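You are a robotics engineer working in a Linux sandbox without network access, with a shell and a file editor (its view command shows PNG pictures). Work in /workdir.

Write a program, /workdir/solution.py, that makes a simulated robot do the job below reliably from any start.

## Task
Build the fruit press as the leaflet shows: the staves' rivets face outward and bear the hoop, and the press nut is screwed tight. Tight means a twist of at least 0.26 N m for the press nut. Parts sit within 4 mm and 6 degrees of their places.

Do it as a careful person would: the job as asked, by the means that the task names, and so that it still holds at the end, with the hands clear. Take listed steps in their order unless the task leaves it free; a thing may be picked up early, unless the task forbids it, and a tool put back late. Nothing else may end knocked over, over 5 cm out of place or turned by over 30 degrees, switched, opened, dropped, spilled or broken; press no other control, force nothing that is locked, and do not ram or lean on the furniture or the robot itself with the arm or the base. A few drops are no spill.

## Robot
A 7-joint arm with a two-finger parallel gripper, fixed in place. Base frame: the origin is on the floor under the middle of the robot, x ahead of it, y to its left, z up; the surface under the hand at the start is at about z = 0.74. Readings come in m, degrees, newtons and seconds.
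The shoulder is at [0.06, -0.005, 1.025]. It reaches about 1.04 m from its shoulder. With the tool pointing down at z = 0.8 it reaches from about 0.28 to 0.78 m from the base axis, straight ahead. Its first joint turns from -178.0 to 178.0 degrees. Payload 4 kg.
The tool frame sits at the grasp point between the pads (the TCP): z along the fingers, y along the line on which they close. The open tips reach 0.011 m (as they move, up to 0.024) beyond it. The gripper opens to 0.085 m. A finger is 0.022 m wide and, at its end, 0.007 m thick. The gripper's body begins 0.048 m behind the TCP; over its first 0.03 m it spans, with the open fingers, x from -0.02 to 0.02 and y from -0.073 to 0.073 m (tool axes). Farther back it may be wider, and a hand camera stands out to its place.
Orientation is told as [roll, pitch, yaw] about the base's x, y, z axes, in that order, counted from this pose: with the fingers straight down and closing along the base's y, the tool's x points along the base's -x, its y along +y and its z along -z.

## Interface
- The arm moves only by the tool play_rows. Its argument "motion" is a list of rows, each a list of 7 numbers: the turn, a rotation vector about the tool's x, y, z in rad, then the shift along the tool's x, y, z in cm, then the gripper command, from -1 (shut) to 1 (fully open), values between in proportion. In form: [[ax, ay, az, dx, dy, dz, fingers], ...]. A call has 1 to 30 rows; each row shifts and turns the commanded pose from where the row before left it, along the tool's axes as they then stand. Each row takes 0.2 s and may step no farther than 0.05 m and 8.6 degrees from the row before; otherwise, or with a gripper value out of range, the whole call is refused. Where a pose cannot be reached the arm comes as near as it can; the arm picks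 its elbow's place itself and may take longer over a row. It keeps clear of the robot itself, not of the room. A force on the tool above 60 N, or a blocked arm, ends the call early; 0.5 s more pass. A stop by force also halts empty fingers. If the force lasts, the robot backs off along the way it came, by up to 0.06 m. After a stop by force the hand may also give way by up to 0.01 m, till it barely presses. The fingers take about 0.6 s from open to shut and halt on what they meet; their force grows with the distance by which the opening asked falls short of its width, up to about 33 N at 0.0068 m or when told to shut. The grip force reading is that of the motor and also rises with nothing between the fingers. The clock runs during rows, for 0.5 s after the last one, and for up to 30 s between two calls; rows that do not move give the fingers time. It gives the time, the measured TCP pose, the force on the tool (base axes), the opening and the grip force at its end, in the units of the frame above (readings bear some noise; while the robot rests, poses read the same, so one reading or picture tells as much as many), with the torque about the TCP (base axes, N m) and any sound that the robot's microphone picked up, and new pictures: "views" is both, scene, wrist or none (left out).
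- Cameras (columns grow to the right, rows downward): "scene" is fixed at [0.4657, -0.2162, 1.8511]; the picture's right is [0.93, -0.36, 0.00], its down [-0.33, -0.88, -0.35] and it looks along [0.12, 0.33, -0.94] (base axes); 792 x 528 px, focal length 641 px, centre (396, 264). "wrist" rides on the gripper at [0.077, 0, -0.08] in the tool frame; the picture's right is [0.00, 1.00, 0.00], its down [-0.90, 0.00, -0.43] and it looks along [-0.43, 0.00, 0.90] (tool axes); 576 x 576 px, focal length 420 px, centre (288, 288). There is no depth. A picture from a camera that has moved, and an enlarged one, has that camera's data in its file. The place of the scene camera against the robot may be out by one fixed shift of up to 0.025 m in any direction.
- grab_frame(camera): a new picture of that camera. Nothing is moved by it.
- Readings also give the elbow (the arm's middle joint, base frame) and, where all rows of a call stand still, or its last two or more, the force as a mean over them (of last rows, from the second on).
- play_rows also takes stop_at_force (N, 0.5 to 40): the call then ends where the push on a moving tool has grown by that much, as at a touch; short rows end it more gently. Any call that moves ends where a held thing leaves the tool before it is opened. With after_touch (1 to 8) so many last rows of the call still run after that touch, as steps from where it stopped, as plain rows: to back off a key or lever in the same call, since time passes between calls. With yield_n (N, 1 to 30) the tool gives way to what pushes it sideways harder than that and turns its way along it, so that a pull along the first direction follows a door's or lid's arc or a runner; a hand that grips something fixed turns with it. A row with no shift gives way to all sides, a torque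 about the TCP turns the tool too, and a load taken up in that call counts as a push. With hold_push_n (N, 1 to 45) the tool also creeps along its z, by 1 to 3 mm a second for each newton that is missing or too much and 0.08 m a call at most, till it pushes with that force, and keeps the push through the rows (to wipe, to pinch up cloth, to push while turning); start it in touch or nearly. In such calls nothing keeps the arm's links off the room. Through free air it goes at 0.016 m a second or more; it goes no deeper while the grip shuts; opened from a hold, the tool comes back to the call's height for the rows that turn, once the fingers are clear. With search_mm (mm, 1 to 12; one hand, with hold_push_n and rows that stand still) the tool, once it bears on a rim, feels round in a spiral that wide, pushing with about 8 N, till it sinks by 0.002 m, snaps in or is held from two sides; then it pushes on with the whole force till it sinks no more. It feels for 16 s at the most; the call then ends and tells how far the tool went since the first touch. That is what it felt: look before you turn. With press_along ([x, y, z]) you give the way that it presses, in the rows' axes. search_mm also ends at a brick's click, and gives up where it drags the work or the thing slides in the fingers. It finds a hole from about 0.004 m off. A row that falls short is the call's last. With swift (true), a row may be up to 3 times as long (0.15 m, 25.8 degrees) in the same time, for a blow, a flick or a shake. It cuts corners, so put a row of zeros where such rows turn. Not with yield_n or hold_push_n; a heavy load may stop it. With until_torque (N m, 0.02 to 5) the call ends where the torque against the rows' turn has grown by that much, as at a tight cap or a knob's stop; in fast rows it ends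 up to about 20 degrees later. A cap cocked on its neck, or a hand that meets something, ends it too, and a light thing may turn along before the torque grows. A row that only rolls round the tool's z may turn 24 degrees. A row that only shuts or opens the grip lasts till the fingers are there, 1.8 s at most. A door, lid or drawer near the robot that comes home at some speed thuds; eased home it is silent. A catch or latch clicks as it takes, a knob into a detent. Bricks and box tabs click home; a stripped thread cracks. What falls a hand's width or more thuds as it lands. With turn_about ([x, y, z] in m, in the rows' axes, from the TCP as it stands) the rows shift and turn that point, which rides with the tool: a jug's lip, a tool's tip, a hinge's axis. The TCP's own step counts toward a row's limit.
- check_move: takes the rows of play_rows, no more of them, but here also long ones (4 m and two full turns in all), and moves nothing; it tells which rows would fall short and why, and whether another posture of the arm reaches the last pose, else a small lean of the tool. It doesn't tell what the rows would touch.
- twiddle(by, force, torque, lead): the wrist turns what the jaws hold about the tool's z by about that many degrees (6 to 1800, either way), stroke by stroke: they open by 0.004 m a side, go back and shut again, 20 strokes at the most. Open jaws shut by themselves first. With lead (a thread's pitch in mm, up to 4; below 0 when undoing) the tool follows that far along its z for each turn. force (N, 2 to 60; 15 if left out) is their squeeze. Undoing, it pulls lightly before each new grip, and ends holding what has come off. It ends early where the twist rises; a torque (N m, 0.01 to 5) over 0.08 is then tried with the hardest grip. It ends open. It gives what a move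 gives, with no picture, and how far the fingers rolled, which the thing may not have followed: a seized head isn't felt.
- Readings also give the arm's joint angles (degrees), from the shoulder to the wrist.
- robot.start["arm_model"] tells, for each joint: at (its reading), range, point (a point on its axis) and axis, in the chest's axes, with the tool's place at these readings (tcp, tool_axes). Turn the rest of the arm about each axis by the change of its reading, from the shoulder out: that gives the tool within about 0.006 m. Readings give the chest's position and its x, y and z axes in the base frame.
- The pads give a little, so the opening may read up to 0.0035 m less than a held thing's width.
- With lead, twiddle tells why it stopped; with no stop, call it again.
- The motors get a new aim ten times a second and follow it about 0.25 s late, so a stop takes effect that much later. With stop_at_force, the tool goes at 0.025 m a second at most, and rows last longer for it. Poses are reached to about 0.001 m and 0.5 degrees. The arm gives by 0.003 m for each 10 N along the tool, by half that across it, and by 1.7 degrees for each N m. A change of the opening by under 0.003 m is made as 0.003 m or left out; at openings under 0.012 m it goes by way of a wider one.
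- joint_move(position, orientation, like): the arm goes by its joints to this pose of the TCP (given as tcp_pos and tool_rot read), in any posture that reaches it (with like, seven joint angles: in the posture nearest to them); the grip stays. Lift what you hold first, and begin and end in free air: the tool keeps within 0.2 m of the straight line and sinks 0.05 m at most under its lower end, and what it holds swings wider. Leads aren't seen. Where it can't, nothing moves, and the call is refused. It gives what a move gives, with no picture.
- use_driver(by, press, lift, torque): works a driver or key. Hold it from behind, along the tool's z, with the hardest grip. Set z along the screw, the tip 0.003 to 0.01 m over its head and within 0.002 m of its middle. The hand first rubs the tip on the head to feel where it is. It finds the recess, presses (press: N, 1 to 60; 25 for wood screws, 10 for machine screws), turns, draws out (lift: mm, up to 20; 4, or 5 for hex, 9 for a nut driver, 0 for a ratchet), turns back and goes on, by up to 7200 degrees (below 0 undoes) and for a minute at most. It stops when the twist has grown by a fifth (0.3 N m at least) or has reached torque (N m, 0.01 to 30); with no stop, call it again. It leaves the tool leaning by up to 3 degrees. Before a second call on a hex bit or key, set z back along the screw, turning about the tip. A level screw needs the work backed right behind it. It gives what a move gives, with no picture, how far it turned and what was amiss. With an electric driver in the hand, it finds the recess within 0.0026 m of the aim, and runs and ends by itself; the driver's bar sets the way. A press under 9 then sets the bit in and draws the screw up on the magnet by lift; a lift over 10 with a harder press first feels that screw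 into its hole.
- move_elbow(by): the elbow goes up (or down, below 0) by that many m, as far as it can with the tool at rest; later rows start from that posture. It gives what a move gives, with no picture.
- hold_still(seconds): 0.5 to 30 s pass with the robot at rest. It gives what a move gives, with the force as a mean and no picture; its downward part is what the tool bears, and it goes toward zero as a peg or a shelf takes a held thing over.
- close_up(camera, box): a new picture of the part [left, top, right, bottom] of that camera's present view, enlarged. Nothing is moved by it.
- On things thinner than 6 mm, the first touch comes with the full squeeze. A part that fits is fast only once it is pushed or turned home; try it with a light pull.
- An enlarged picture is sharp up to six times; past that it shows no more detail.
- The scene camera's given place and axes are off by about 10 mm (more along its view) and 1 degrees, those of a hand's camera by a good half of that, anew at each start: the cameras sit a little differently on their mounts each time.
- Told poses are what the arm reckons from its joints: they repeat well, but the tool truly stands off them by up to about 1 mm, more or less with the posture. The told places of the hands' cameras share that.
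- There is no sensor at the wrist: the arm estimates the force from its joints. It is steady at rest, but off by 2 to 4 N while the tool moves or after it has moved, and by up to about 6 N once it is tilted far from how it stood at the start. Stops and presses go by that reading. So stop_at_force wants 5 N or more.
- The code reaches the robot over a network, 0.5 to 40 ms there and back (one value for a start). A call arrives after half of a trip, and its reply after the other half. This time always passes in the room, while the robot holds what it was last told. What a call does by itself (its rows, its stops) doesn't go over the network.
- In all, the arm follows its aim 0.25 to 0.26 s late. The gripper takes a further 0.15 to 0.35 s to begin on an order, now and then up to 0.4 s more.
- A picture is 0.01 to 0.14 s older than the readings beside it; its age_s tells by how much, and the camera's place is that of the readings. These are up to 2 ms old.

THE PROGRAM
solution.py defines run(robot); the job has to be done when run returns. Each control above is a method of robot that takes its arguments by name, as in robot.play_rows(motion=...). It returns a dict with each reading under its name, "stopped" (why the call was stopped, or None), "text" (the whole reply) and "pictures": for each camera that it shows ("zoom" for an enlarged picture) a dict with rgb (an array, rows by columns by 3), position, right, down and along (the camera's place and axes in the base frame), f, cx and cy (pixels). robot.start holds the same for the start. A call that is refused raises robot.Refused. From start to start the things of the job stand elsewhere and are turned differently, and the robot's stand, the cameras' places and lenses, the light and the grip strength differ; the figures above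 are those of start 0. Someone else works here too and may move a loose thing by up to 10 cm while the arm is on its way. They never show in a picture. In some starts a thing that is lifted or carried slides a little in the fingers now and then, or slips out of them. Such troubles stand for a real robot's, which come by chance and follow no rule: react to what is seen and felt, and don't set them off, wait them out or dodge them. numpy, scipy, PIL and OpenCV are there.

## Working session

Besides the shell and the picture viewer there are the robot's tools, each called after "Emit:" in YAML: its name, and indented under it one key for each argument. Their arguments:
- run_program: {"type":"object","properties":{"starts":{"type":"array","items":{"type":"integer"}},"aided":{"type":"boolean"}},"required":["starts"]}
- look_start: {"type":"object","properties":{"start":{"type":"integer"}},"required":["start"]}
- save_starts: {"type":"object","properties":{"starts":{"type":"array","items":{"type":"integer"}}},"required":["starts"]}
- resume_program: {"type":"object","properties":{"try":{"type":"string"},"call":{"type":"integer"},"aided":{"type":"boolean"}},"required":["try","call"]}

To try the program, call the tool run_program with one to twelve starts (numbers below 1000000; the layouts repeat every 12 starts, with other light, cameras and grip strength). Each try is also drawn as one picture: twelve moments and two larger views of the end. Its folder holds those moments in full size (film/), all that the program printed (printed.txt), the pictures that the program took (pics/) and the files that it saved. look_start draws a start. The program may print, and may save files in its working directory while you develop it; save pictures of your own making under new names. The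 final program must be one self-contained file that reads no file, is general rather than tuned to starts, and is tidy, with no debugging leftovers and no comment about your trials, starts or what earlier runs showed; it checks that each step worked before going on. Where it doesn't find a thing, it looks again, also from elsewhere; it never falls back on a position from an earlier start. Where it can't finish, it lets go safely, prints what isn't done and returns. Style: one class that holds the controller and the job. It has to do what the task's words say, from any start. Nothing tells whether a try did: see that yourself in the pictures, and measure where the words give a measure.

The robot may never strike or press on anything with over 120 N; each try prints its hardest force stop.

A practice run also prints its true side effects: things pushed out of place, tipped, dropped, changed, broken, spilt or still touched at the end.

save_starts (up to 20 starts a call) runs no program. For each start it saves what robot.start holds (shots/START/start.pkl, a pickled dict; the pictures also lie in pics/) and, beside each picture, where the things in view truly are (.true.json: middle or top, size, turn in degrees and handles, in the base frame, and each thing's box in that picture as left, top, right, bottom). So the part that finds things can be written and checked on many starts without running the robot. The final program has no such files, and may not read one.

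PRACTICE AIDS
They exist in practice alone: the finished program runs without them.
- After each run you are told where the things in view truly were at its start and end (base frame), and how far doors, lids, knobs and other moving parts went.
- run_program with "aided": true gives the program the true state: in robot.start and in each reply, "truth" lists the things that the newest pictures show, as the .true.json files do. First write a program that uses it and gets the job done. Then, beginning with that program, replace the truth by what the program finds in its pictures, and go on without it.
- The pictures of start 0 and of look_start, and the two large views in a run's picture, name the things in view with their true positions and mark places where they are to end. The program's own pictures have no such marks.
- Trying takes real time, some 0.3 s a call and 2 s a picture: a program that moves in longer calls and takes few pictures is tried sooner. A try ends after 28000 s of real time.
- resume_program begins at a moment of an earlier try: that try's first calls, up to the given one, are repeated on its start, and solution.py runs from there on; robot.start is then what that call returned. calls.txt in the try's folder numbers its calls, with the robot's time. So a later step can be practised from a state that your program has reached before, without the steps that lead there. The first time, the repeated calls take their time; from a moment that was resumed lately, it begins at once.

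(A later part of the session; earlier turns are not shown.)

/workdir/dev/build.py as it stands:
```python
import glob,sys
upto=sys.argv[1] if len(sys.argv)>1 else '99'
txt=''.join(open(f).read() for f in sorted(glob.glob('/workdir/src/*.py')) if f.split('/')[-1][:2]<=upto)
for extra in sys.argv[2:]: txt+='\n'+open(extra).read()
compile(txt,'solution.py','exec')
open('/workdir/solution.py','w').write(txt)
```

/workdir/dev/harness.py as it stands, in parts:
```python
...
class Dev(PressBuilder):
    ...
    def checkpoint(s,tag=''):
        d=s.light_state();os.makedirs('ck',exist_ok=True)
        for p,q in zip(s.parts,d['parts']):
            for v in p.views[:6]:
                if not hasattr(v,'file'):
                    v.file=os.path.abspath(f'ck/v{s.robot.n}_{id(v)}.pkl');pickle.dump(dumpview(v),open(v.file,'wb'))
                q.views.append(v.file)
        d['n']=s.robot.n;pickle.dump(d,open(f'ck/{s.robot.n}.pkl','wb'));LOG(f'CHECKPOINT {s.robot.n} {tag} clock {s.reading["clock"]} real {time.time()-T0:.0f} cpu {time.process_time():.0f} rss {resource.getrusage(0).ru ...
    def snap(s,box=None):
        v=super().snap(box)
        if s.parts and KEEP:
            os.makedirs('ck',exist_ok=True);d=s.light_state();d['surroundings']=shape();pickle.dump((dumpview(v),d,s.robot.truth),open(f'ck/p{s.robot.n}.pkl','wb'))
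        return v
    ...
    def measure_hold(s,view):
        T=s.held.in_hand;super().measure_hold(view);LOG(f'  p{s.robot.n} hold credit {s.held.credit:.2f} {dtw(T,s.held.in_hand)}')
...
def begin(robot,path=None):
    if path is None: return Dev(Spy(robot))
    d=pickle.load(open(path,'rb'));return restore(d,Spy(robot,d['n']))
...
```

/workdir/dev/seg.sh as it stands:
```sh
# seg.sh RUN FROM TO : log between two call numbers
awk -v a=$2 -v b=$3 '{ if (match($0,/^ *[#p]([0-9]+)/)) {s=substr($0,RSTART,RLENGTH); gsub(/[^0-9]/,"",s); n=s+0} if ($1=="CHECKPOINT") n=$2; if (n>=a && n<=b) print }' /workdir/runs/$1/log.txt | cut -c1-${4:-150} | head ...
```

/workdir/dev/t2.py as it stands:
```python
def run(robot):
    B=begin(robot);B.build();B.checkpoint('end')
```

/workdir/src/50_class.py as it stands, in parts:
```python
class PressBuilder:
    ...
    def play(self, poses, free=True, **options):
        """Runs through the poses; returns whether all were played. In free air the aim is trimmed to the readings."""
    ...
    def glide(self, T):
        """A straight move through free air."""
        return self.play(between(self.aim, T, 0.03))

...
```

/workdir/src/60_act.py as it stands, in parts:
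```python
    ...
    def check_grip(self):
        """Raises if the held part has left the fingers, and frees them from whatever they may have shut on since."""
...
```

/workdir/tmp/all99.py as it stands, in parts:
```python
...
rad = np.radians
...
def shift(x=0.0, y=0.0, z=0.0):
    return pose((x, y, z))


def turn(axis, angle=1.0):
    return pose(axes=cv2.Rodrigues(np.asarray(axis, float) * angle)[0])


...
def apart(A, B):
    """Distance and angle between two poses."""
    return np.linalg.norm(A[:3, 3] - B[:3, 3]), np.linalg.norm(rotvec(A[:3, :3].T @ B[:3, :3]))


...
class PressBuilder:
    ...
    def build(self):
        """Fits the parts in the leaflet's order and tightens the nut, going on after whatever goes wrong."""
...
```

```bash
cd /workdir; sh dev/seg.sh 056_start2139 1222 1320 130 120 | grep -v "^   #.* r[0-9]*  t" | head -60
```

```text
  p1222 hold credit 0.79 [0.0, 0.2, 0.0] [0.1, -0.0, 0.0]
   #1223 r4 stop_a=10 t1670.5 F[0.5, -1.1, -2.3] Mz-0.16 w12.0 z1.2163  
  p1225 hold credit 0.82 [-0.0, 0.4, 0.0] [0.2, 0.0, 0.0]
   #1226 r4 stop_a=10 t1679.0 F[-0.2, -0.4, -0.7] Mz-0.16 w12.0 z1.2595  
  p1228 hold credit 0.75 [-0.1, -1.0, -0.0] [-1.9, 0.2, 1.3]
   #1229 r4 stop_a=10 t1687.7 F[-0.3, -0.2, -1.9] Mz-0.22 w12.0 z1.2319  
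  p1231 hold credit 0.73 [-0.2, -7.7, 0.1] [-10.6, 0.4, 5.2]
   #1232 r4 stop_a=10 t1698.0 F[0.1, -0.2, -2.6] Mz-0.04 w12.0 z1.1984  
  p1234 hold credit 0.74 [-0.1, -17.2, 0.1] [-25.7, 0.3, 10.0]
TROUBLE 1234 RuntimeError('the hoop has swung down in the fingers')
CHECKPOINT 1234  clock 1699.0 real 113 cpu 16 rss 316 {'play': 74, 'hold': 12, 'grab': 12}
REFUGE flat [-520.0, 260.0, -35.0]
  p1235 hold credit 0.77 [-0.0, -0.1, 0.0] [0.0, 0.0, -0.1]
   #1236 r4 stop_a=10 t1708.5 F[0.0, -0.9, -3.1] Mz-0.14 w12.0 z1.0631  
  p1238 hold credit 0.72 [-0.0, -3.9, 0.1] [-5.2, 0.1, 0.2]
   #1239 r4 stop_a=10 t1718.1 F[0.8, -0.6, -2.6] Mz-0.04 w12.0 z0.9086  
  p1241 hold credit 0.73 [-0.1, -4.7, 0.0] [-7.8, 0.2, 1.2]
   #1242 r2 stop_a=10 t1723.7 F[0.1, -0.3, -2.1] Mz-0.06 w12.0 z0.8484  
  p1244 hold credit 0.77 [-0.1, -16.1, 0.1] [-25.4, 0.1, 1.2]
   #1245 r3 stop_a=8 t1727.5 F[0.7, 2.3, -0.6] Mz-0.19 w12.0 z0.8277  
  bring 30.0 -> [0.0, 0.3, 0.2] [-1.1, 0.9, 29.8]
   #1246 r5 stop_a=8 t1729.0 F[0.0, 0.2, 1.1] Mz-0.17 w12.0 z0.8041  
  bring 6.0 -> [0.5, -0.2, 0.2] [0.2, -0.1, 7.5]
   #1247 r9 stop_a=5 t1731.4 F[0.2, 0.7, 0.5] Mz0.04 w12.0 z0.7896  
  bring -7.0 -> [-0.5, 0.0, -0.1] [-0.2, 0.4, -8.9]
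  p1252 confirm hoop credit 0.31 [0.0, 0.0, 0.0] [0.0, 0.0, 0.0] 
TROUBLE 1252 RuntimeError('the hoop is not where it was')
   #1253 r9 stop_a=8 t1738.6 F[-0.7, 0.9, 0.4] Mz-0.57 w20.8 z0.8369  
CHECKPOINT 1253  clock 1738.6 real 155 cpu 20 rss 344 {'play': 104, 'hold': 16, 'grab': 16}
SEARCH hoop 0 [-520.0, 260.0, -38.0]
  stock s1271 6 views; new [('hoop', 0.73, [-521, 256, -60], 1, 0)] lacking {}
CHECKPOINT 1271  clock 1762.0 real 176 cpu 27 rss 344 {'play': 113, 'hold': 18, 'grab': 19}
MOVE hoop>press firm c3.1 w12 g7 l31/30 sure True to [0.0, 0.0, 70.5] from [-520.9, 255.5, -60.4]
  p1274 confirm hoop credit 0.82 [0.0, -0.0, 0.0] [-0.0, -0.0, 0.1] 
   #1276 r5 stop_a=8 t1774.0 F[0.4, 0.3, -0.1] Mz0.0 w25.6 z0.775  
   #1277 r4 stop_a=6 t1775.3 F[0.8, -0.4, 0.9] Mz0.11 w25.6 z0.769  
   #1279 r4 stop_a=20 t1778.0 F[-1.1, -0.3, -2.2] Mz-0.26 w12.0 z0.7809  
  p1282 hold credit 0.87 [0.0, 0.2, -0.0] [0.1, -0.0, -0.8]
  p1283 hold credit 0.87 [0.0, 0.1, -0.0] [0.1, -0.0, -0.9]
   #1284 r4 stop_a=10 t1787.5 F[0.7, -1.1, -2.8] Mz0.0 w12.0 z0.9719  
  p1286 hold credit 0.89 [-0.0, 0.0, 0.0] [0.0, 0.1, -0.7]
   #1287 r4 stop_a=10 t1795.1 F[0.8, 0.2, -3.3] Mz-0.08 w12.0 z1.0427  
  p1289 hold credit 0.88 [-0.1, -0.1, 0.1] [-0.0, 0.3, -0.6]
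   #1290 r4 stop_a=10 t1802.0 F[0.4, -0.9, -1.5] Mz-0.01 w12.0 z1.072  
  p1292 hold credit 0.89 [-0.1, -0.1, 0.1] [-0.1, 0.3, -0.4]
   #1293 r4 stop_a=10 t1808.8 F[0.7, 1.3, -1.8] Mz-0.1 w12.0 z1.0288  
  p1295 hold credit 0.89 [-0.1, -0.2, 0.1] [-0.2, 0.3, -0.3]
   #1296 r4 stop_a=10 t1813.9 F[0.0, -0.3, -2.8] Mz0.12 w12.0 z0.9517  
  p1298 hold credit 0.86 [-0.1, -0.1, 0.1] [-0.2, 0.3, -0.3]
  bring 48.5 -> [0.2, -0.0, -0.1] [-0.7, -0.3, 47.1]
   #1302 r3 stop_a=8 t1817.8 F[0.6, -0.9, -3.9] Mz-0.02 w12.0 z0.9346  
  bring 33.5 -> [-0.2, 0.3, -0.1] [-0.1, 0.3, 33.9]
  p1304 hold credit 0.87 [-0.0, -0.1, 0.0] [0.0, 0.1, -0.0]
  p1304 sight [-0.1, 0.4, 0.1]
   #1305 r2 stop_a=6 t1819.8 F[0.0, -1.1, -2.3] Mz-0.19 w12.0 z0.931  
  bring 31.0 -> [0.1, -0.0, 0.4] [0.3, 0.3, 30.6]
   #1306 r2 stop_a=6 t1820.7 F[0.0, -0.8, -2.7] Mz-0.03 w12.0 z0.9287  
  bring 28.5 -> [-0.1, -0.0, -0.2] [-0.4, -0.1, 28.5]
   #1307 r11 stop_a=6 t1823.4 F[1.6, -0.1, -2.3] Mz-0.05 w12.0 z0.9173  
  bring 17.5 -> [-0.1, -0.0, -0.2] [-0.2, -0.8, 17.1]
```

View /workdir/runs/056_start2139/film.png

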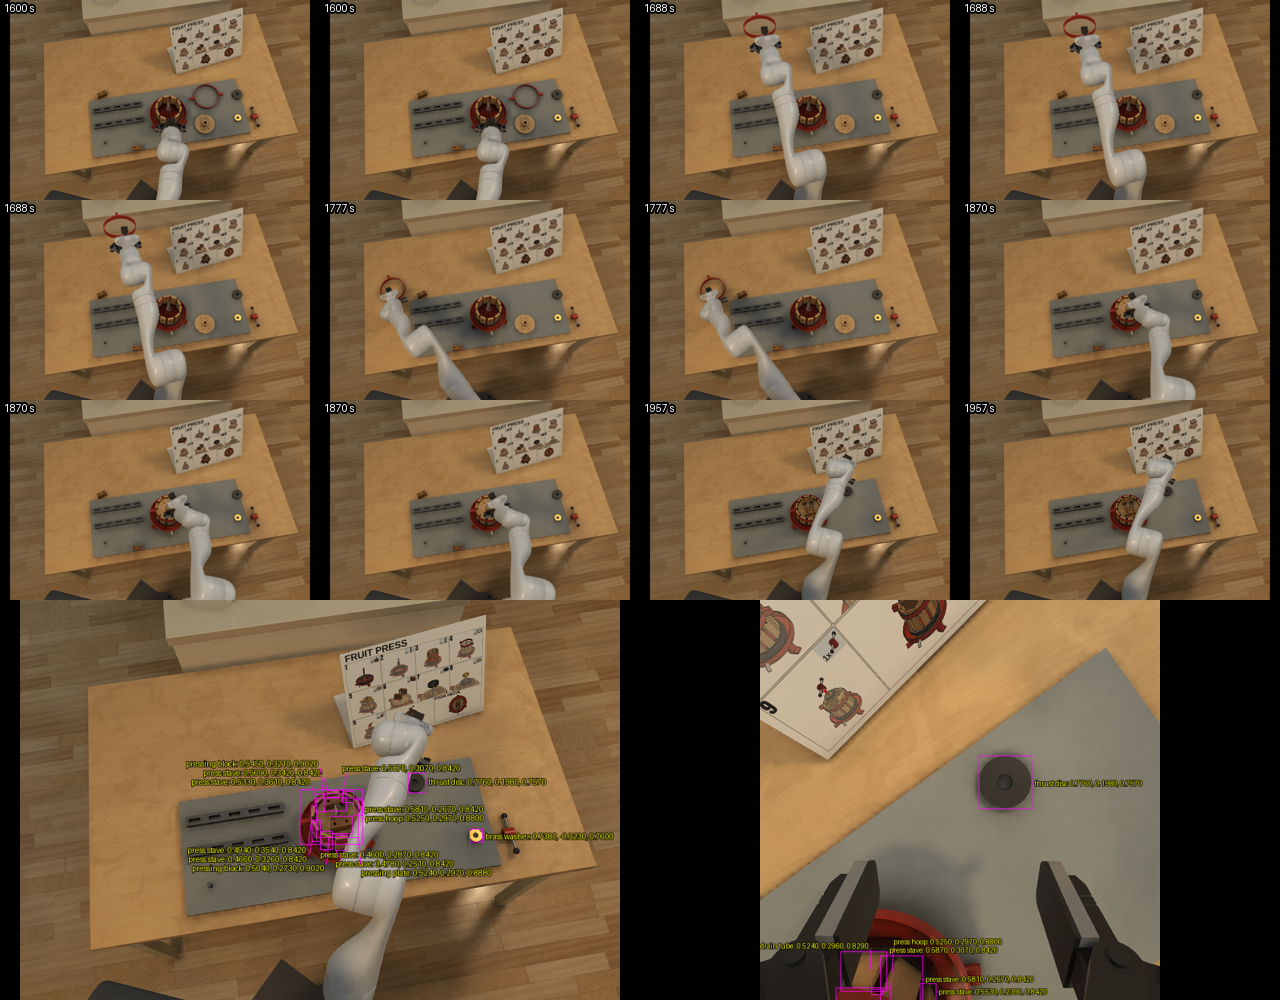

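```bash
cd /workdir; cp -r src tmp/src_bak16; cat > tmp/t_h.py <<'EOT'
MOST_STEPS=10
def run(robot):
    B=begin(robot,'/workdir/runs/051_start2139/ck/1183.pkl');B.reviewed=True
    orig=Dev.sagged;n=[0]
    def sagged(B):
        n[0]+=1
        if n[0]==1: B.held.in_hand=shift(z=.018)@turn(Y,rad(15))@shift(z=-.018)@B.held.in_hand
        if n[0]==6:
            back=B.aim;T=B.held.in_hand;a=0;known=T
            for k in range(8):
                here=shift(z=0.06)@back@turn(Y,rad(min(a,55)));B.glide(here)
                B.play([shift(z=-0.07)@here,shift(z=0.07)@here,shift(z=-0.07)@here,shift(z=0.07)@here,here,here],swift=True)
                B.check_grip();B.measure_hold([B.snap()]);a=np.degrees(apart(T,B.held.in_hand)[1]);print('shake',a)
                if a>80: break
            B.glide(shift(z=0.06)@back);B.held.in_hand=T
        return orig(B)
    Dev.sagged=sagged
    B.build();B.checkpoint('end')
EOT
python3 dev/build.py 99 dev/harness.py tmp/t_h.py
```

```text
(no output)
```

Emit:
resume_program:
  try: "051_start2139"
  call: 1183

```text
start 2139: the program ran to its end; ended at 1946 s after 226 calls; force stops 0; side effects: none; picture: runs/057_start2139/film.png
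truly, at the start (base frame, m): press stave middle [0.323, 0.366, 0.757], turned -156.0 degrees; press stave middle [0.198, 0.66, 0.795], turned -126.0 degrees; press stave middle [0.319, 0.448, 0.757], turned -121.0 degrees; press stave middle [0.51, 0.521, 0.757], turned -126.0 degrees; press stave middle [0.123, 0.52, 0.754], turned -4.0 degrees; press stave middle [0.199, 0.426, 0.757], turned -151.0 degrees; press stave middle [0.44, 0.44, 0.757], turned -136.0 degrees; press stave middle [0.565, 0.526, 0.795], turned 128.0 degrees; press stave middle [0.256, 0.688, 0.795], turned -140.0 degrees; press stave middle [0.273, 0.609, 0.756], turned 67.0 degrees; pressing block middle [0.407, 0.68, 0.758], turned -26.0 degrees; pressing block middle [0.279, 0.322, 0.769], turned 127.0 degrees; drain tube middle [0.422, 0.583, 0.793], turned 166.0 degrees; press hoop middle [0.745, 0.186, 0.76], turned -45.0 degrees; pressing plate middle [0.601, 0.106, 0.767], turned -45.0 degrees; thrust disc middle [0.858, 0.049, 0.757], turned 174.0 degrees
truly, at the end (base frame, m): press stave middle [0.533, 0.36, 0.842], turned 171.0 degrees; press stave middle [0.569, 0.342, 0.842], turned 135.0 degrees; press stave middle [0.494, 0.354, 0.842], turned -153.0 degrees; press stave middle [0.46, 0.287, 0.842], turned -81.0 degrees; press stave middle [0.553, 0.24, 0.842], turned 27.0 degrees; press stave middle [0.478, 0.251, 0.842], turned -45.0 degrees; press stave middle [0.587, 0.307, 0.842], turned 99.0 degrees; press stave middle [0.58, 0.268, 0.842], turned 63.0 degrees; press stave middle [0.514, 0.234, 0.842], turned -9.0 degrees; press stave middle [0.466, 0.326, 0.842], turned -117.0 degrees; pressing block middle [0.407, 0.68, 0.758], turned -26.0 degrees; pressing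 block middle [0.279, 0.322, 0.769], turned 127.0 degrees; press hoop middle [0.523, 0.298, 0.88], turned 135.0 degrees; pressing plate middle [0.523, 0.297, 0.888], turned -42.0 degrees; thrust disc middle [0.858, 0.049, 0.757], turned 174.0 degrees; brass washer middle [0.738, -0.023, 0.76], turned -45.0 degrees
Setback: the hoop sags in the fingers
shake 44.18504222115299
shake 99.03261631560777
Setback: the hoop has swung down in the fingers
Setback: the hoop is not where it was
Setback: the hoop has slipped out of the fingers
Not done: block not in place, thrust disc not in place, washer not in place, press nut not in place, press nut not tight
```

```bash
cd /workdir; sh dev/seg.sh 057_start2139 1190 1400 120 220 | grep -v "^   #.* r[0-9]*  t" | grep -E "TROUBLE|REFUGE|MOVE|stock|stopped|hold credit|thud" | cut -c1-130 | head -60
```

```text
  p1194 hold credit 0.81 [-0.1, -15.7, 0.1] [-2.8, 0.2, 21.7]
TROUBLE 1198 RuntimeError('the hoop sags in the fingers')
  stock s1216 6 views; new [('hoop', 0.73, [236, 79, -49], 1, 0)] lacking {}
MOVE hoop>press firm c2.9 w12 g7 l0/0 sure True to [0.0, 0.0, 70.5] from [235.7, 78.8, -49.4]
  p1227 hold credit 0.83 [-0.0, 0.6, 0.0] [-1.3, 0.0, -2.3]
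  p1228 hold credit 0.83 [-0.0, 0.6, 0.0] [-1.3, 0.0, -2.3]
  p1231 hold credit 0.83 [0.0, 0.2, -0.0] [-1.5, -0.0, -1.3]
  p1234 hold credit 0.82 [0.0, -0.1, 0.0] [-1.6, 0.0, -0.7]
  p1239 hold credit 0.80 [0.0, -44.2, 0.0] [-21.9, 0.0, 58.7]
  p1243 hold credit 0.80 [-0.0, -54.8, -0.1] [-73.9, 0.0, 27.2]
  p1246 hold credit 0.82 [-0.2, -52.2, 0.2] [-30.0, 0.5, 69.8]
TROUBLE 1246 RuntimeError('the hoop has swung down in the fingers')
REFUGE flat [280.0, 40.0, -41.9]
  p1247 hold credit 0.84 [-0.0, -0.1, -0.0] [0.0, 0.0, -0.1]
  p1250 hold credit 0.84 [-0.0, -0.0, -0.0] [0.1, 0.0, -0.1]
  p1253 hold credit 0.84 [-0.0, -0.1, -0.0] [0.1, 0.0, -0.1]
  p1256 hold credit 0.84 [0.0, 0.1, -0.0] [0.1, -0.0, -0.2]
  p1259 hold credit 0.82 [-0.1, 0.0, -0.0] [0.1, 0.1, -0.0]
  p1262 hold credit 0.75 [-0.1, -5.3, 0.2] [-5.9, 0.4, 4.2]
  p1265 hold credit 0.76 [-0.1, -8.0, -0.0] [-10.0, 0.1, 7.0]
  p1268 hold credit 0.57 [0.3, -13.8, -0.1] [-21.2, -0.6, 26.0]
  p1271 hold credit 0.52 [0.1, 0.2, 0.0] [0.1, -0.2, -0.1]
TROUBLE 1280 RuntimeError('the hoop is not where it was')
  stock s1298 6 views; new [('hoop', 0.74, [282, 33, -49], 1, 0)] lacking {}
MOVE hoop>press firm c2.6 w12 g7 l15/15 sure True to [0.0, 0.0, 70.5] from [281.8, 32.7, -49.1]
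TROUBLE 1308 RuntimeError('the hoop has slipped out of the fingers')
  stock s1326 6 views; new [('hoop', 0.72, [282, 32, -49], 1, 0)] lacking {}
MOVE hoop>press firm c2.9 w12 g7 l0/0 sure True to [0.0, 0.0, 70.5] from [282.2, 32.2, -49.1]
  p1352 hold credit 0.82 [-0.0, -0.2, 0.0] [-0.9, 0.0, -0.1]
  p1353 hold credit 0.83 [-0.0, -0.1, 0.0] [-0.9, 0.0, -0.3]
  p1356 hold credit 0.84 [-0.0, 0.3, 0.0] [-0.9, 0.1, -1.0]
  p1359 hold credit 0.82 [-0.0, 0.2, 0.0] [-0.9, 0.1, -1.0]
  p1362 hold credit 0.84 [-0.0, 0.1, 0.0] [-0.8, 0.0, -0.9]
  p1365 hold credit 0.82 [-0.0, 0.2, 0.0] [-0.9, 0.1, -0.9]
  p1371 hold credit 0.83 [-0.0, 0.1, 0.0] [-0.1, 0.0, 0.0]
   #1376 r12 stop_a=7 t1902.5 F[1.0, -1.5, -2.4] Mz-0.18 w12.0 z0.8975 stopped in row 11: the force on the tool changed 
MOVE plate>press firm c1.2 w32 g7 l30/30 sure True to [0.0, 0.0, 79.0] from [190.2, -79.9, -41.3]
  p1393 hold credit 0.93 [0.0, -0.0, 0.0] [-0.6, -0.1, 1.2]
  p1399 hold credit 0.94 [-0.0, -0.0, 0.0] [-0.0, -0.0, 0.0]
```

```bash
cd /workdir; python3 dev/build.py 99 dev/harness.py dev/t2.py
```

```text
(no output)
```

Emit:
run_program:
  starts: [2132,2105,2145,2158,2018,2079]

```text
start 2132: the program ran to its end; ended at 2150 s after 1481 calls; force stops 0; side effects: none; picture: runs/058_start2132/film.png
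truly, at the start (base frame, m): press stave middle [0.486, 0.576, 0.746], turned 92.0 degrees; press stave middle [0.347, 0.656, 0.795], turned 7.0 degrees; press stave middle [0.197, 0.563, 0.795], turned 75.0 degrees; press stave middle [0.219, 0.3, 0.755], turned -166.0 degrees; press stave middle [0.474, 0.471, 0.757], turned -125.0 degrees; press stave middle [0.133, 0.496, 0.795], turned 101.0 degrees; press stave middle [0.177, 0.514, 0.795], turned -109.0 degrees; press stave middle [0.146, 0.352, 0.795], turned -51.0 degrees; press stave middle [0.534, 0.485, 0.753], turned -147.0 degrees; press stave middle [0.433, 0.613, 0.748], turned 85.0 degrees; pressing block middle [0.254, 0.241, 0.767], turned -79.0 degrees; pressing block middle [0.415, 0.079, 0.765], turned 175.0 degrees; drain tube middle [0.284, 0.633, 0.782], turned 164.0 degrees; press hoop middle [0.745, 0.115, 0.76], turned -45.0 degrees; pressing plate middle [0.601, 0.035, 0.767], turned -45.0 degrees; thrust disc middle [0.826, -0.192, 0.746], turned 51.0 degrees
truly, at the end (base frame, m): press stave middle [0.478, 0.18, 0.842], turned -45.0 degrees; press stave middle [0.581, 0.196, 0.842], turned 64.0 degrees; press stave middle [0.494, 0.284, 0.842], turned -154.0 degrees; press stave middle [0.553, 0.168, 0.842], turned 27.0 degrees; press stave middle [0.588, 0.236, 0.842], turned 99.0 degrees; press stave middle [0.46, 0.216, 0.842], turned -81.0 degrees; press stave middle [0.569, 0.271, 0.842], turned 135.0 degrees; press stave middle [0.513, 0.162, 0.842], turned -9.0 degrees; press stave middle [0.534, 0.29, 0.842], turned 171.0 degrees; press stave middle [0.466, 0.256, 0.842], turned -117.0 degrees; pressing block middle [0.5, 0.203, 0.902], turned 136.0 degrees; pressing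 block middle [0.545, 0.249, 0.902], turned -44.0 degrees; drain tube middle [0.523, 0.226, 0.829], turned -143.0 degrees; press hoop middle [0.524, 0.226, 0.88], turned 135.0 degrees; pressing plate middle [0.523, 0.226, 0.888], turned -44.0 degrees; thrust disc middle [0.524, 0.226, 0.926], turned 110.0 degrees
Setback: the drain tube does not go in
Setback: the drain tube is not where it was
Setback: the stave is not where it was
Setback: the plate has slipped out of the fingers
The press is built and its nut is tight.

start 2105: the program ran to its end; ended at 2082 s after 1443 calls; force stops 0; side effects: none; picture: runs/058_start2105/film.png
truly, at the start (base frame, m): press stave middle [0.697, -0.043, 0.757], turned -87.0 degrees; press stave middle [0.631, -0.131, 0.757], turned 118.0 degrees; press stave middle [0.72, -0.296, 0.757], turned -58.0 degrees; press stave middle [0.807, -0.249, 0.754], turned -163.0 degrees; press stave middle [0.792, 0.031, 0.748], turned 41.0 degrees; press stave middle [0.755, -0.143, 0.766], turned 151.0 degrees; press stave middle [0.808, -0.113, 0.772], turned 174.0 degrees; press stave middle [0.853, -0.292, 0.752], turned 159.0 degrees; press stave middle [0.742, -0.021, 0.806], turned -11.0 degrees; press stave middle [0.56, -0.095, 0.757], turned 89.0 degrees; pressing block middle [0.588, -0.052, 0.769], turned 134.0 degrees; pressing block middle [0.647, 0.024, 0.769], turned 57.0 degrees; drain tube middle [0.481, -0.066, 0.782], turned -32.0 degrees; press hoop middle [0.413, -0.573, 0.76], turned 65.0 degrees; pressing plate middle [0.279, -0.358, 0.767], turned -39.0 degrees; thrust disc middle [0.148, -0.407, 0.752], turned -174.0 degrees
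truly, at the end (base frame, m): press stave middle [0.555, -0.357, 0.842], turned 45.0 degrees; press stave middle [0.48, -0.369, 0.842], turned -27.0 degrees; press stave middle [0.445, -0.301, 0.842], turned -99.0 degrees; press stave middle [0.499, -0.247, 0.842], turned -171.0 degrees; press stave middle [0.519, -0.375, 0.842], turned 9.0 degrees; press stave middle [0.567, -0.281, 0.842], turned 117.0 degrees; press stave middle [0.452, -0.341, 0.842], turned -63.0 degrees; press stave middle [0.573, -0.321, 0.842], turned 81.0 degrees; press stave middle [0.539, -0.254, 0.842], turned 153.0 degrees; press stave middle [0.464, -0.265, 0.842], turned -135.0 degrees; pressing block middle [0.486, -0.289, 0.902], turned -134.0 degrees; pressing block middle [0.531, -0.333, 0.902], turned 46.0 degrees; press hoop middle [0.509, -0.312, 0.88], turned -135.0 degrees; pressing plate middle [0.509, -0.311, 0.888], turned -134.0 degrees; thrust disc middle [0.509, -0.311, 0.926], turned 4.0 degrees; brass washer middle [0.509, -0.312, 0.933], turned 87.0 degrees
Setback: the press nut has slipped out of the fingers
The press is built and its nut is tight.

start 2145: the program ran to its end; ended at 2305 s after 1623 calls; force stops 0; side effects: none; picture: runs/058_start2145/film.png
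truly, at the start (base frame, m): press stave middle [0.299, 0.459, 0.758], turned -156.0 degrees; press stave middle [0.3, 0.588, 0.757], turned -134.0 degrees; press stave middle [0.177, 0.563, 0.766], turned 112.0 degrees; press stave middle [0.409, 0.406, 0.774], turned -99.0 degrees; press stave middle [0.304, 0.292, 0.757], turned 43.0 degrees; press stave middle [0.229, 0.382, 0.755], turned 134.0 degrees; press stave middle [0.593, 0.434, 0.758], turned -158.0 degrees; press stave middle [0.201, 0.399, 0.752], turned -48.0 degrees; press stave middle [0.318, 0.711, 0.754], turned 64.0 degrees; press stave middle [0.3, 0.47, 0.769], turned 127.0 degrees; pressing block middle [0.16, 0.573, 0.758], turned 58.0 degrees; pressing block middle [0.533, 0.535, 0.766], turned -122.0 degrees; drain tube middle [0.186, 0.532, 0.793], turned -137.0 degrees; press hoop middle [0.745, 0.186, 0.76], turned -45.0 degrees; pressing plate middle [0.601, 0.106, 0.767], turned -45.0 degrees; thrust disc middle [0.614, -0.048, 0.753], turned -36.0 degrees
truly, at the end (base frame, m): press stave middle [0.514, 0.233, 0.842], turned -9.0 degrees; press stave middle [0.553, 0.239, 0.842], turned 27.0 degrees; press stave middle [0.46, 0.287, 0.842], turned -81.0 degrees; press stave middle [0.478, 0.251, 0.842], turned -45.0 degrees; press stave middle [0.582, 0.268, 0.842], turned 63.0 degrees; press stave middle [0.57, 0.343, 0.842], turned 135.0 degrees; press stave middle [0.466, 0.327, 0.842], turned -117.0 degrees; press stave middle [0.588, 0.307, 0.842], turned 99.0 degrees; press stave middle [0.534, 0.361, 0.842], turned 171.0 degrees; press stave middle [0.494, 0.355, 0.842], turned -153.0 degrees; pressing block middle [0.501, 0.275, 0.902], turned 133.0 degrees;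 pressing block middle [0.548, 0.319, 0.902], turned 134.0 degrees; press hoop middle [0.525, 0.297, 0.88], turned 135.0 degrees; pressing plate middle [0.524, 0.297, 0.888], turned -46.0 degrees; thrust disc middle [0.523, 0.297, 0.926], turned 143.0 degrees; brass washer middle [0.523, 0.297, 0.933], turned -161.0 degrees
Setback: the stave is not where it was
Setback: the fingers did not close on the hoop as they should
The press is built and its nut is tight.

start 2158: the program ran to its end; ended at 1830 s after 1259 calls; force stops 0; side effects: none; picture: runs/058_start2158/film.png
truly, at the start (base frame, m): press stave middle [0.672, 0.039, 0.757], turned -11.0 degrees; press stave middle [0.727, 0.098, 0.768], turned 62.0 degrees; press stave middle [0.455, 0.051, 0.795], turned 118.0 degrees; press stave middle [0.538, 0.116, 0.757], turned 75.0 degrees; press stave middle [0.59, 0.028, 0.757], turned 54.0 degrees; press stave middle [0.495, 0.051, 0.757], turned 12.0 degrees; press stave middle [0.703, 0.362, 0.795], turned -111.0 degrees; press stave middle [0.542, 0.345, 0.795], turned -54.0 degrees; press stave middle [0.776, 0.123, 0.757], turned -175.0 degrees; press stave middle [0.82, 0.097, 0.795], turned -105.0 degrees; pressing block middle [0.498, 0.195, 0.769], turned -137.0 degrees; pressing block middle [0.662, 0.336, 0.765], turned 100.0 degrees; drain tube middle [0.588, 0.278, 0.793], turned -60.0 degrees; press hoop middle [0.696, -0.38, 0.76], turned 89.0 degrees; pressing plate middle [0.55, -0.3, 0.767], turned -90.0 degrees; thrust disc middle [0.456, -0.442, 0.755], turned 135.0 degrees
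truly, at the end (base frame, m): press stave middle [0.65, -0.048, 0.842], turned 162.0 degrees; press stave middle [0.65, -0.171, 0.842], turned 18.0 degrees; press stave middle [0.683, -0.072, 0.842], turned 126.0 degrees; press stave middle [0.682, -0.148, 0.842], turned 54.0 degrees; press stave middle [0.578, -0.072, 0.842], turned -126.0 degrees; press stave middle [0.578, -0.148, 0.842], turned -54.0 degrees; press stave middle [0.61, -0.171, 0.842], turned -18.0 degrees; press stave middle [0.566, -0.11, 0.842], turned -90.0 degrees; press stave middle [0.695, -0.11, 0.842], turned 90.0 degrees; press stave middle [0.61, -0.048, 0.842], turned -162.0 degrees; pressing block middle [0.598, -0.11, 0.902], turned -88.0 degrees; pressing block middle [0.662, -0.109, 0.902], turned 91.0 degrees; press hoop middle [0.631, -0.11, 0.88], turned 90.0 degrees; pressing plate middle [0.63, -0.11, 0.888], turned -88.0 degrees; thrust disc middle [0.631, -0.111, 0.926], turned -100.0 degrees; brass washer middle [0.63, -0.11, 0.933], turned 9.0 degrees
Setback: the press nut has slipped out of the fingers
The press is built and its nut is tight.

start 2018: the program ran to its end; ended at 2188 s after 1494 calls; force stops 0; side effects: none; picture: runs/058_start2018/film.png
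truly, at the start (base frame, m): press stave middle [0.429, 0.363, 0.755], turned 92.0 degrees; press stave middle [0.462, 0.482, 0.795], turned -25.0 degrees; press stave middle [0.48, 0.427, 0.757], turned 89.0 degrees; press stave middle [0.774, 0.19, 0.761], turned -134.0 degrees; press stave middle [0.392, 0.452, 0.755], turned 178.0 degrees; press stave middle [0.756, 0.154, 0.754], turned -45.0 degrees; press stave middle [0.74, 0.397, 0.752], turned 147.0 degrees; press stave middle [0.458, 0.323, 0.757], turned -97.0 degrees; press stave middle [0.549, 0.186, 0.757], turned -172.0 degrees; press stave middle [0.801, 0.321, 0.746], turned 88.0 degrees; pressing block middle [0.471, 0.259, 0.769], turned -167.0 degrees; pressing block middle [0.378, 0.053, 0.751], turned -135.0 degrees; drain tube middle [0.633, 0.435, 0.793], turned 64.0 degrees; press hoop middle [0.651, -0.228, 0.76], turned -77.0 degrees; pressing plate middle [0.455, -0.205, 0.767], turned -146.0 degrees; thrust disc middle [0.479, -0.472, 0.746], turned -100.0 degrees
truly, at the end (base frame, m): press stave middle [0.601, 0.102, 0.842], turned 162.0 degrees; press stave middle [0.528, 0.002, 0.842], turned -54.0 degrees; press stave middle [0.515, 0.04, 0.842], turned -90.0 degrees; press stave middle [0.632, 0.078, 0.842], turned 126.0 degrees; press stave middle [0.56, -0.021, 0.842], turned -18.0 degrees; press stave middle [0.645, 0.04, 0.842], turned 90.0 degrees; press stave middle [0.561, 0.102, 0.842], turned -162.0 degrees; press stave middle [0.528, 0.078, 0.842], turned -126.0 degrees; press stave middle [0.6, -0.022, 0.842], turned 18.0 degrees; press stave middle [0.632, 0.002, 0.842], turned 54.0 degrees; pressing block middle [0.549, 0.04, 0.902], turned 90.0 degrees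; pressing block middle [0.613, 0.039, 0.902], turned -90.0 degrees; press hoop middle [0.581, 0.04, 0.88], turned -90.0 degrees; pressing plate middle [0.581, 0.04, 0.888], turned -90.0 degrees; thrust disc middle [0.581, 0.04, 0.926], turned 55.0 degrees; brass washer middle [0.58, 0.04, 0.933], turned 167.0 degrees
Setback: the stave is not where it was
Setback: the block has slipped out of the fingers
The press is built and its nut is tight.

start 2079: the program ran to its end; ended at 2047 s after 1408 calls; force stops 0; side effects: none; picture: runs/058_start2079/film.png
truly, at the start (base frame, m): press stave middle [0.323, 0.366, 0.757], turned -156.0 degrees; press stave middle [0.198, 0.66, 0.795], turned -126.0 degrees; press stave middle [0.319, 0.448, 0.757], turned -121.0 degrees; press stave middle [0.51, 0.521, 0.757], turned -126.0 degrees; press stave middle [0.123, 0.52, 0.754], turned -4.0 degrees; press stave middle [0.199, 0.426, 0.757], turned -151.0 degrees; press stave middle [0.44, 0.44, 0.757], turned -136.0 degrees; press stave middle [0.565, 0.526, 0.795], turned 128.0 degrees; press stave middle [0.256, 0.688, 0.795], turned -140.0 degrees; press stave middle [0.273, 0.609, 0.756], turned 67.0 degrees; pressing block middle [0.407, 0.68, 0.758], turned -26.0 degrees; pressing block middle [0.279, 0.322, 0.769], turned 127.0 degrees; drain tube middle [0.422, 0.583, 0.793], turned 166.0 degrees; press hoop middle [0.745, 0.186, 0.76], turned -45.0 degrees; pressing plate middle [0.601, 0.106, 0.767], turned -45.0 degrees; thrust disc middle [0.858, 0.049, 0.757], turned 174.0 degrees
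truly, at the end (base frame, m): press stave middle [0.478, 0.251, 0.842], turned -45.0 degrees; press stave middle [0.569, 0.343, 0.842], turned 135.0 degrees; press stave middle [0.494, 0.355, 0.842], turned -153.0 degrees; press stave middle [0.46, 0.287, 0.842], turned -81.0 degrees; press stave middle [0.587, 0.307, 0.842], turned 99.0 degrees; press stave middle [0.553, 0.239, 0.842], turned 27.0 degrees; press stave middle [0.534, 0.361, 0.842], turned 171.0 degrees; press stave middle [0.581, 0.268, 0.842], turned 63.0 degrees; press stave middle [0.513, 0.233, 0.842], turned -9.0 degrees; press stave middle [0.466, 0.326, 0.842], turned -117.0 degrees; pressing block middle [0.501, 0.274, 0.902], turned -44.0 degrees; pressing block middle [0.545, 0.319, 0.902], turned 136.0 degrees; drain tube middle [0.524, 0.296, 0.829], turned 149.0 degrees; press hoop middle [0.524, 0.298, 0.88], turned 135.0 degrees; pressing plate middle [0.524, 0.297, 0.888], turned -44.0 degrees; thrust disc middle [0.523, 0.297, 0.926], turned -128.0 degrees
Setback: the stave has slipped out of the fingers
Setback: the stave does not go in
Setback: the fingers did not close on the plate as they should
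Setback: the press nut has slipped out of the fingers
The press is built and its nut is tight.
```

```bash
cd /workdir; diff -rq src tmp/src_bak16; n=$(grep -n "does not go in" runs/058_start2132/log.txt | head -1 | cut -d: -f1); head -$n runs/058_start2132/log.txt | grep -E "MOVE|hold credit|sight|stopped|TROUBLE|confirm|bring -7" | cut -c1-135 | head -24; for r in runs/058*; do echo $r $(grep "hold Mz" $r/log.txt | tail -3 | awk '{print $3}') $(grep REVIEW $r/log.txt | tail -1 | grep -o "('pr'[^)]*)"); done
```

```text
MOVE drain tube>press firm c1.7 w26 g7 l30/30 sure True to [0.0, 0.0, 20.5] from [-456.6, 118.2, -26.4]
  p83 confirm drain tube credit 0.76 [0.1, -0.0, -0.0] [-0.1, -0.0, -0.2] 
  p93 hold credit 0.65 [-0.0, -3.5, 0.0] [-1.9, 0.0, 14.5]
  p99 hold credit 0.77 [-0.0, 0.3, 0.0] [-0.1, 0.0, 0.3]
  p99 sight [-0.3, -0.0, 0.0]
   #102 r12 stop_a=6 t172.3 F[1.8, -0.4, 0.4] Mz0.21 w26.0 z1.0619 stopped in row 9: the force on the tool changed by as much as was as
  p108 hold credit 0.75 [-0.0, 0.5, 0.0] [0.4, 0.1, -0.1]
  p108 sight [-0.2, -0.1, 0.0]
   #111 r12 stop_a=6 t181.6 F[2.1, 0.1, -0.1] Mz0.1 w26.0 z1.0616 stopped in row 9: the force on the tool changed by as much as was ask
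  p117 hold credit 0.75 [-0.0, 0.1, 0.0] [0.0, 0.0, 0.0]
  p117 sight [-0.1, -0.0, 0.0]
   #120 r11 stop_a=6 t191.1 F[3.6, -0.9, -0.7] Mz0.41 w26.0 z1.0614 stopped in row 9: the force on the tool changed by as much as was a
  p126 hold credit 0.77 [0.0, -0.2, 0.0] [-0.1, -0.0, 0.0]
  p126 sight [0.0, -0.0, 0.0]
   #129 r11 stop_a=6 t199.6 F[2.7, -0.1, -0.3] Mz0.27 w26.0 z1.0615 stopped in row 9: the force on the tool changed by as much as was a
  p135 hold credit 0.79 [-0.0, -0.1, 0.0] [-0.0, 0.0, -0.0]
  p135 sight [-0.2, -0.1, 0.0]
   #138 r11 stop_a=6 t207.9 F[2.0, -0.1, 0.2] Mz0.15 w26.0 z1.0616 stopped in row 8: the force on the tool changed by as much as was as
  p144 hold credit 0.76 [0.0, 0.0, -0.0] [0.0, -0.0, -0.0]
  p144 sight [0.0, -0.0, 0.0]
   #147 r12 stop_a=6 t216.7 F[2.4, 0.3, -0.4] Mz0.21 w25.5 z1.0616 stopped in row 9: the force on the tool changed by as much as was as
  p153 hold credit 0.76 [0.1, -0.4, -0.0] [0.2, -0.1, 0.2]
  p153 sight [-0.0, -0.0, 0.0]
   #156 r11 stop_a=6 t225.2 F[2.3, 0.9, 1.1] Mz0.22 w25.5 z1.0617 stopped in row 8: the force on the tool changed by as much as was ask
runs/058_start2018 0.42 0.47 0.81 ('pr', 0.65, 1, 0.0, 11.8, 0.6)
runs/058_start2079 0.69 0.45 0.66 ('pr', 0.64, 1, 0.0, 11.9, 0.1)
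runs/058_start2105 0.54 0.43 0.91 ('pr', 0.61, 1, 0.0, 12.0, 0.6)
runs/058_start2132 -0.41 0.41 0.47 ('pr', 0.61, 1, 0.0, 11.8, 0.4)
runs/058_start2145 0.5 0.41 0.66 ('pr', 0.6, 1, 0.0, 11.7, 0.6)
runs/058_start2158 0.43 0.62 0.75 ('pr', 0.59, 1, 0.0, 12.0, 0.8)
```

```bash
cd /workdir && diff -r src tmp/src_bak16 && echo same; python3 dev/build.py 99; wc solution.py; awk 'length>120' solution.py | head; grep -n -i -E "harness|start ?[0-9]|trial|debug|run [0-9]" solution.py | head -20; grep -A14 SCREW runs/058_start2132/log.txt | tail -30 | cut -c1-200
```

```text
same
  2662  18465 140084 solution.py
   #1438 r3  t2085.4 F[-1.6, 2.0, -1.3] Mz0.0 w41.3 z0.9898  
   #1439 r2  t2086.5 F[-2.5, 0.8, 0.5] Mz0.02 w41.3 z1.04  
CHECKPOINT 1439  clock 2086.5 real 2336 cpu 175 rss 588 {'play': 1714, 'hold': 203, 'grab': 149, 'clos': 3}
SCREW 142.7
   #1440 r25  t2092.1 F[-1.8, 0.9, -0.8] Mz0.07 w46.0 z1.0405  
  p1442 confirm press nut credit 0.74 [-0.1, 0.0, -0.5] [-0.0, 0.3, -0.3] 
   #1443 r3  t2094.3 F[-1.8, 2.1, 1.1] Mz0.07 w46.0 z0.9987  
   #1444 r5 stop_a=8 t2095.8 F[-2.7, 1.7, 1.4] Mz0.04 w46.0 z0.9768  
   #1445 r4 stop_a=6 t2097.1 F[-1.9, 1.8, 0.8] Mz0.05 w46.0 z0.9692  
   #1446 r1  t2098.7 F[-1.7, 1.9, 0.6] Mz0.24 w32.0 z0.9694  
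   #1447 r30 until_=0.55 t2105.2 F[-1.7, 1.3, 1.2] Mz0.04 w32.0 z0.9685  
   #1448 r1  t2106.6 F[-1.5, 1.0, 0.0] Mz0.06 w41.3 z0.9685  
   #1449 r3  t2107.7 F[-2.0, 2.2, -1.0] Mz-0.02 w41.3 z0.9892  
   #1450 r2  t2108.6 F[-1.2, 1.3, 0.3] Mz0.09 w41.3 z1.0395  
CHECKPOINT 1450  clock 2108.6 real 2376 cpu 175 rss 588 {'play': 1753, 'hold': 203, 'grab': 149, 'clos': 3}
SCREW 141.7
   #1451 r25  t2114.2 F[-1.8, 1.3, -0.1] Mz0.05 w46.0 z1.0392  
  p1453 confirm press nut credit 0.79 [-0.1, 0.0, -0.2] [0.0, 0.2, -0.4] 
   #1454 r3  t2116.4 F[-2.2, 2.3, 0.5] Mz-0.01 w46.0 z0.9971  
   #1455 r5 stop_a=8 t2117.9 F[-2.1, 2.3, 0.5] Mz0.07 w46.0 z0.9765  
   #1456 r5 stop_a=6 t2119.4 F[-1.2, 1.7, 0.4] Mz0.11 w46.0 z0.9679  
   #1457 r1  t2121.0 F[-1.9, 0.6, 0.2] Mz-0.02 w32.0 z0.9678  
   #1458 r30 until_=0.55 t2125.6 F[-1.3, 1.1, -0.4] Mz-0.15 w31.5 z0.9679 stopped in row 11: the torque grew by the amount asked; the commanded  
   #1460 r2  t2127.5 F[-1.6, -0.3, 0.0] Mz0.5 w31.5 z0.9679  
   hold Mz 0.42
   #1462 r2  t2129.4 F[-1.8, -0.2, -0.3] Mz0.84 w32.0 z0.9679  
   hold Mz 0.65
   #1464 r1  t2131.6 F[-1.9, 0.7, -0.4] Mz0.02 w41.3 z0.9679  
   #1465 r3  t2132.7 F[-2.9, 1.2, -0.7] Mz-0.07 w41.3 z0.9882  
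   #1466 r2  t2133.6 F[-1.2, 1.0, -0.6] Mz-0.04 w41.3 z1.038  
```

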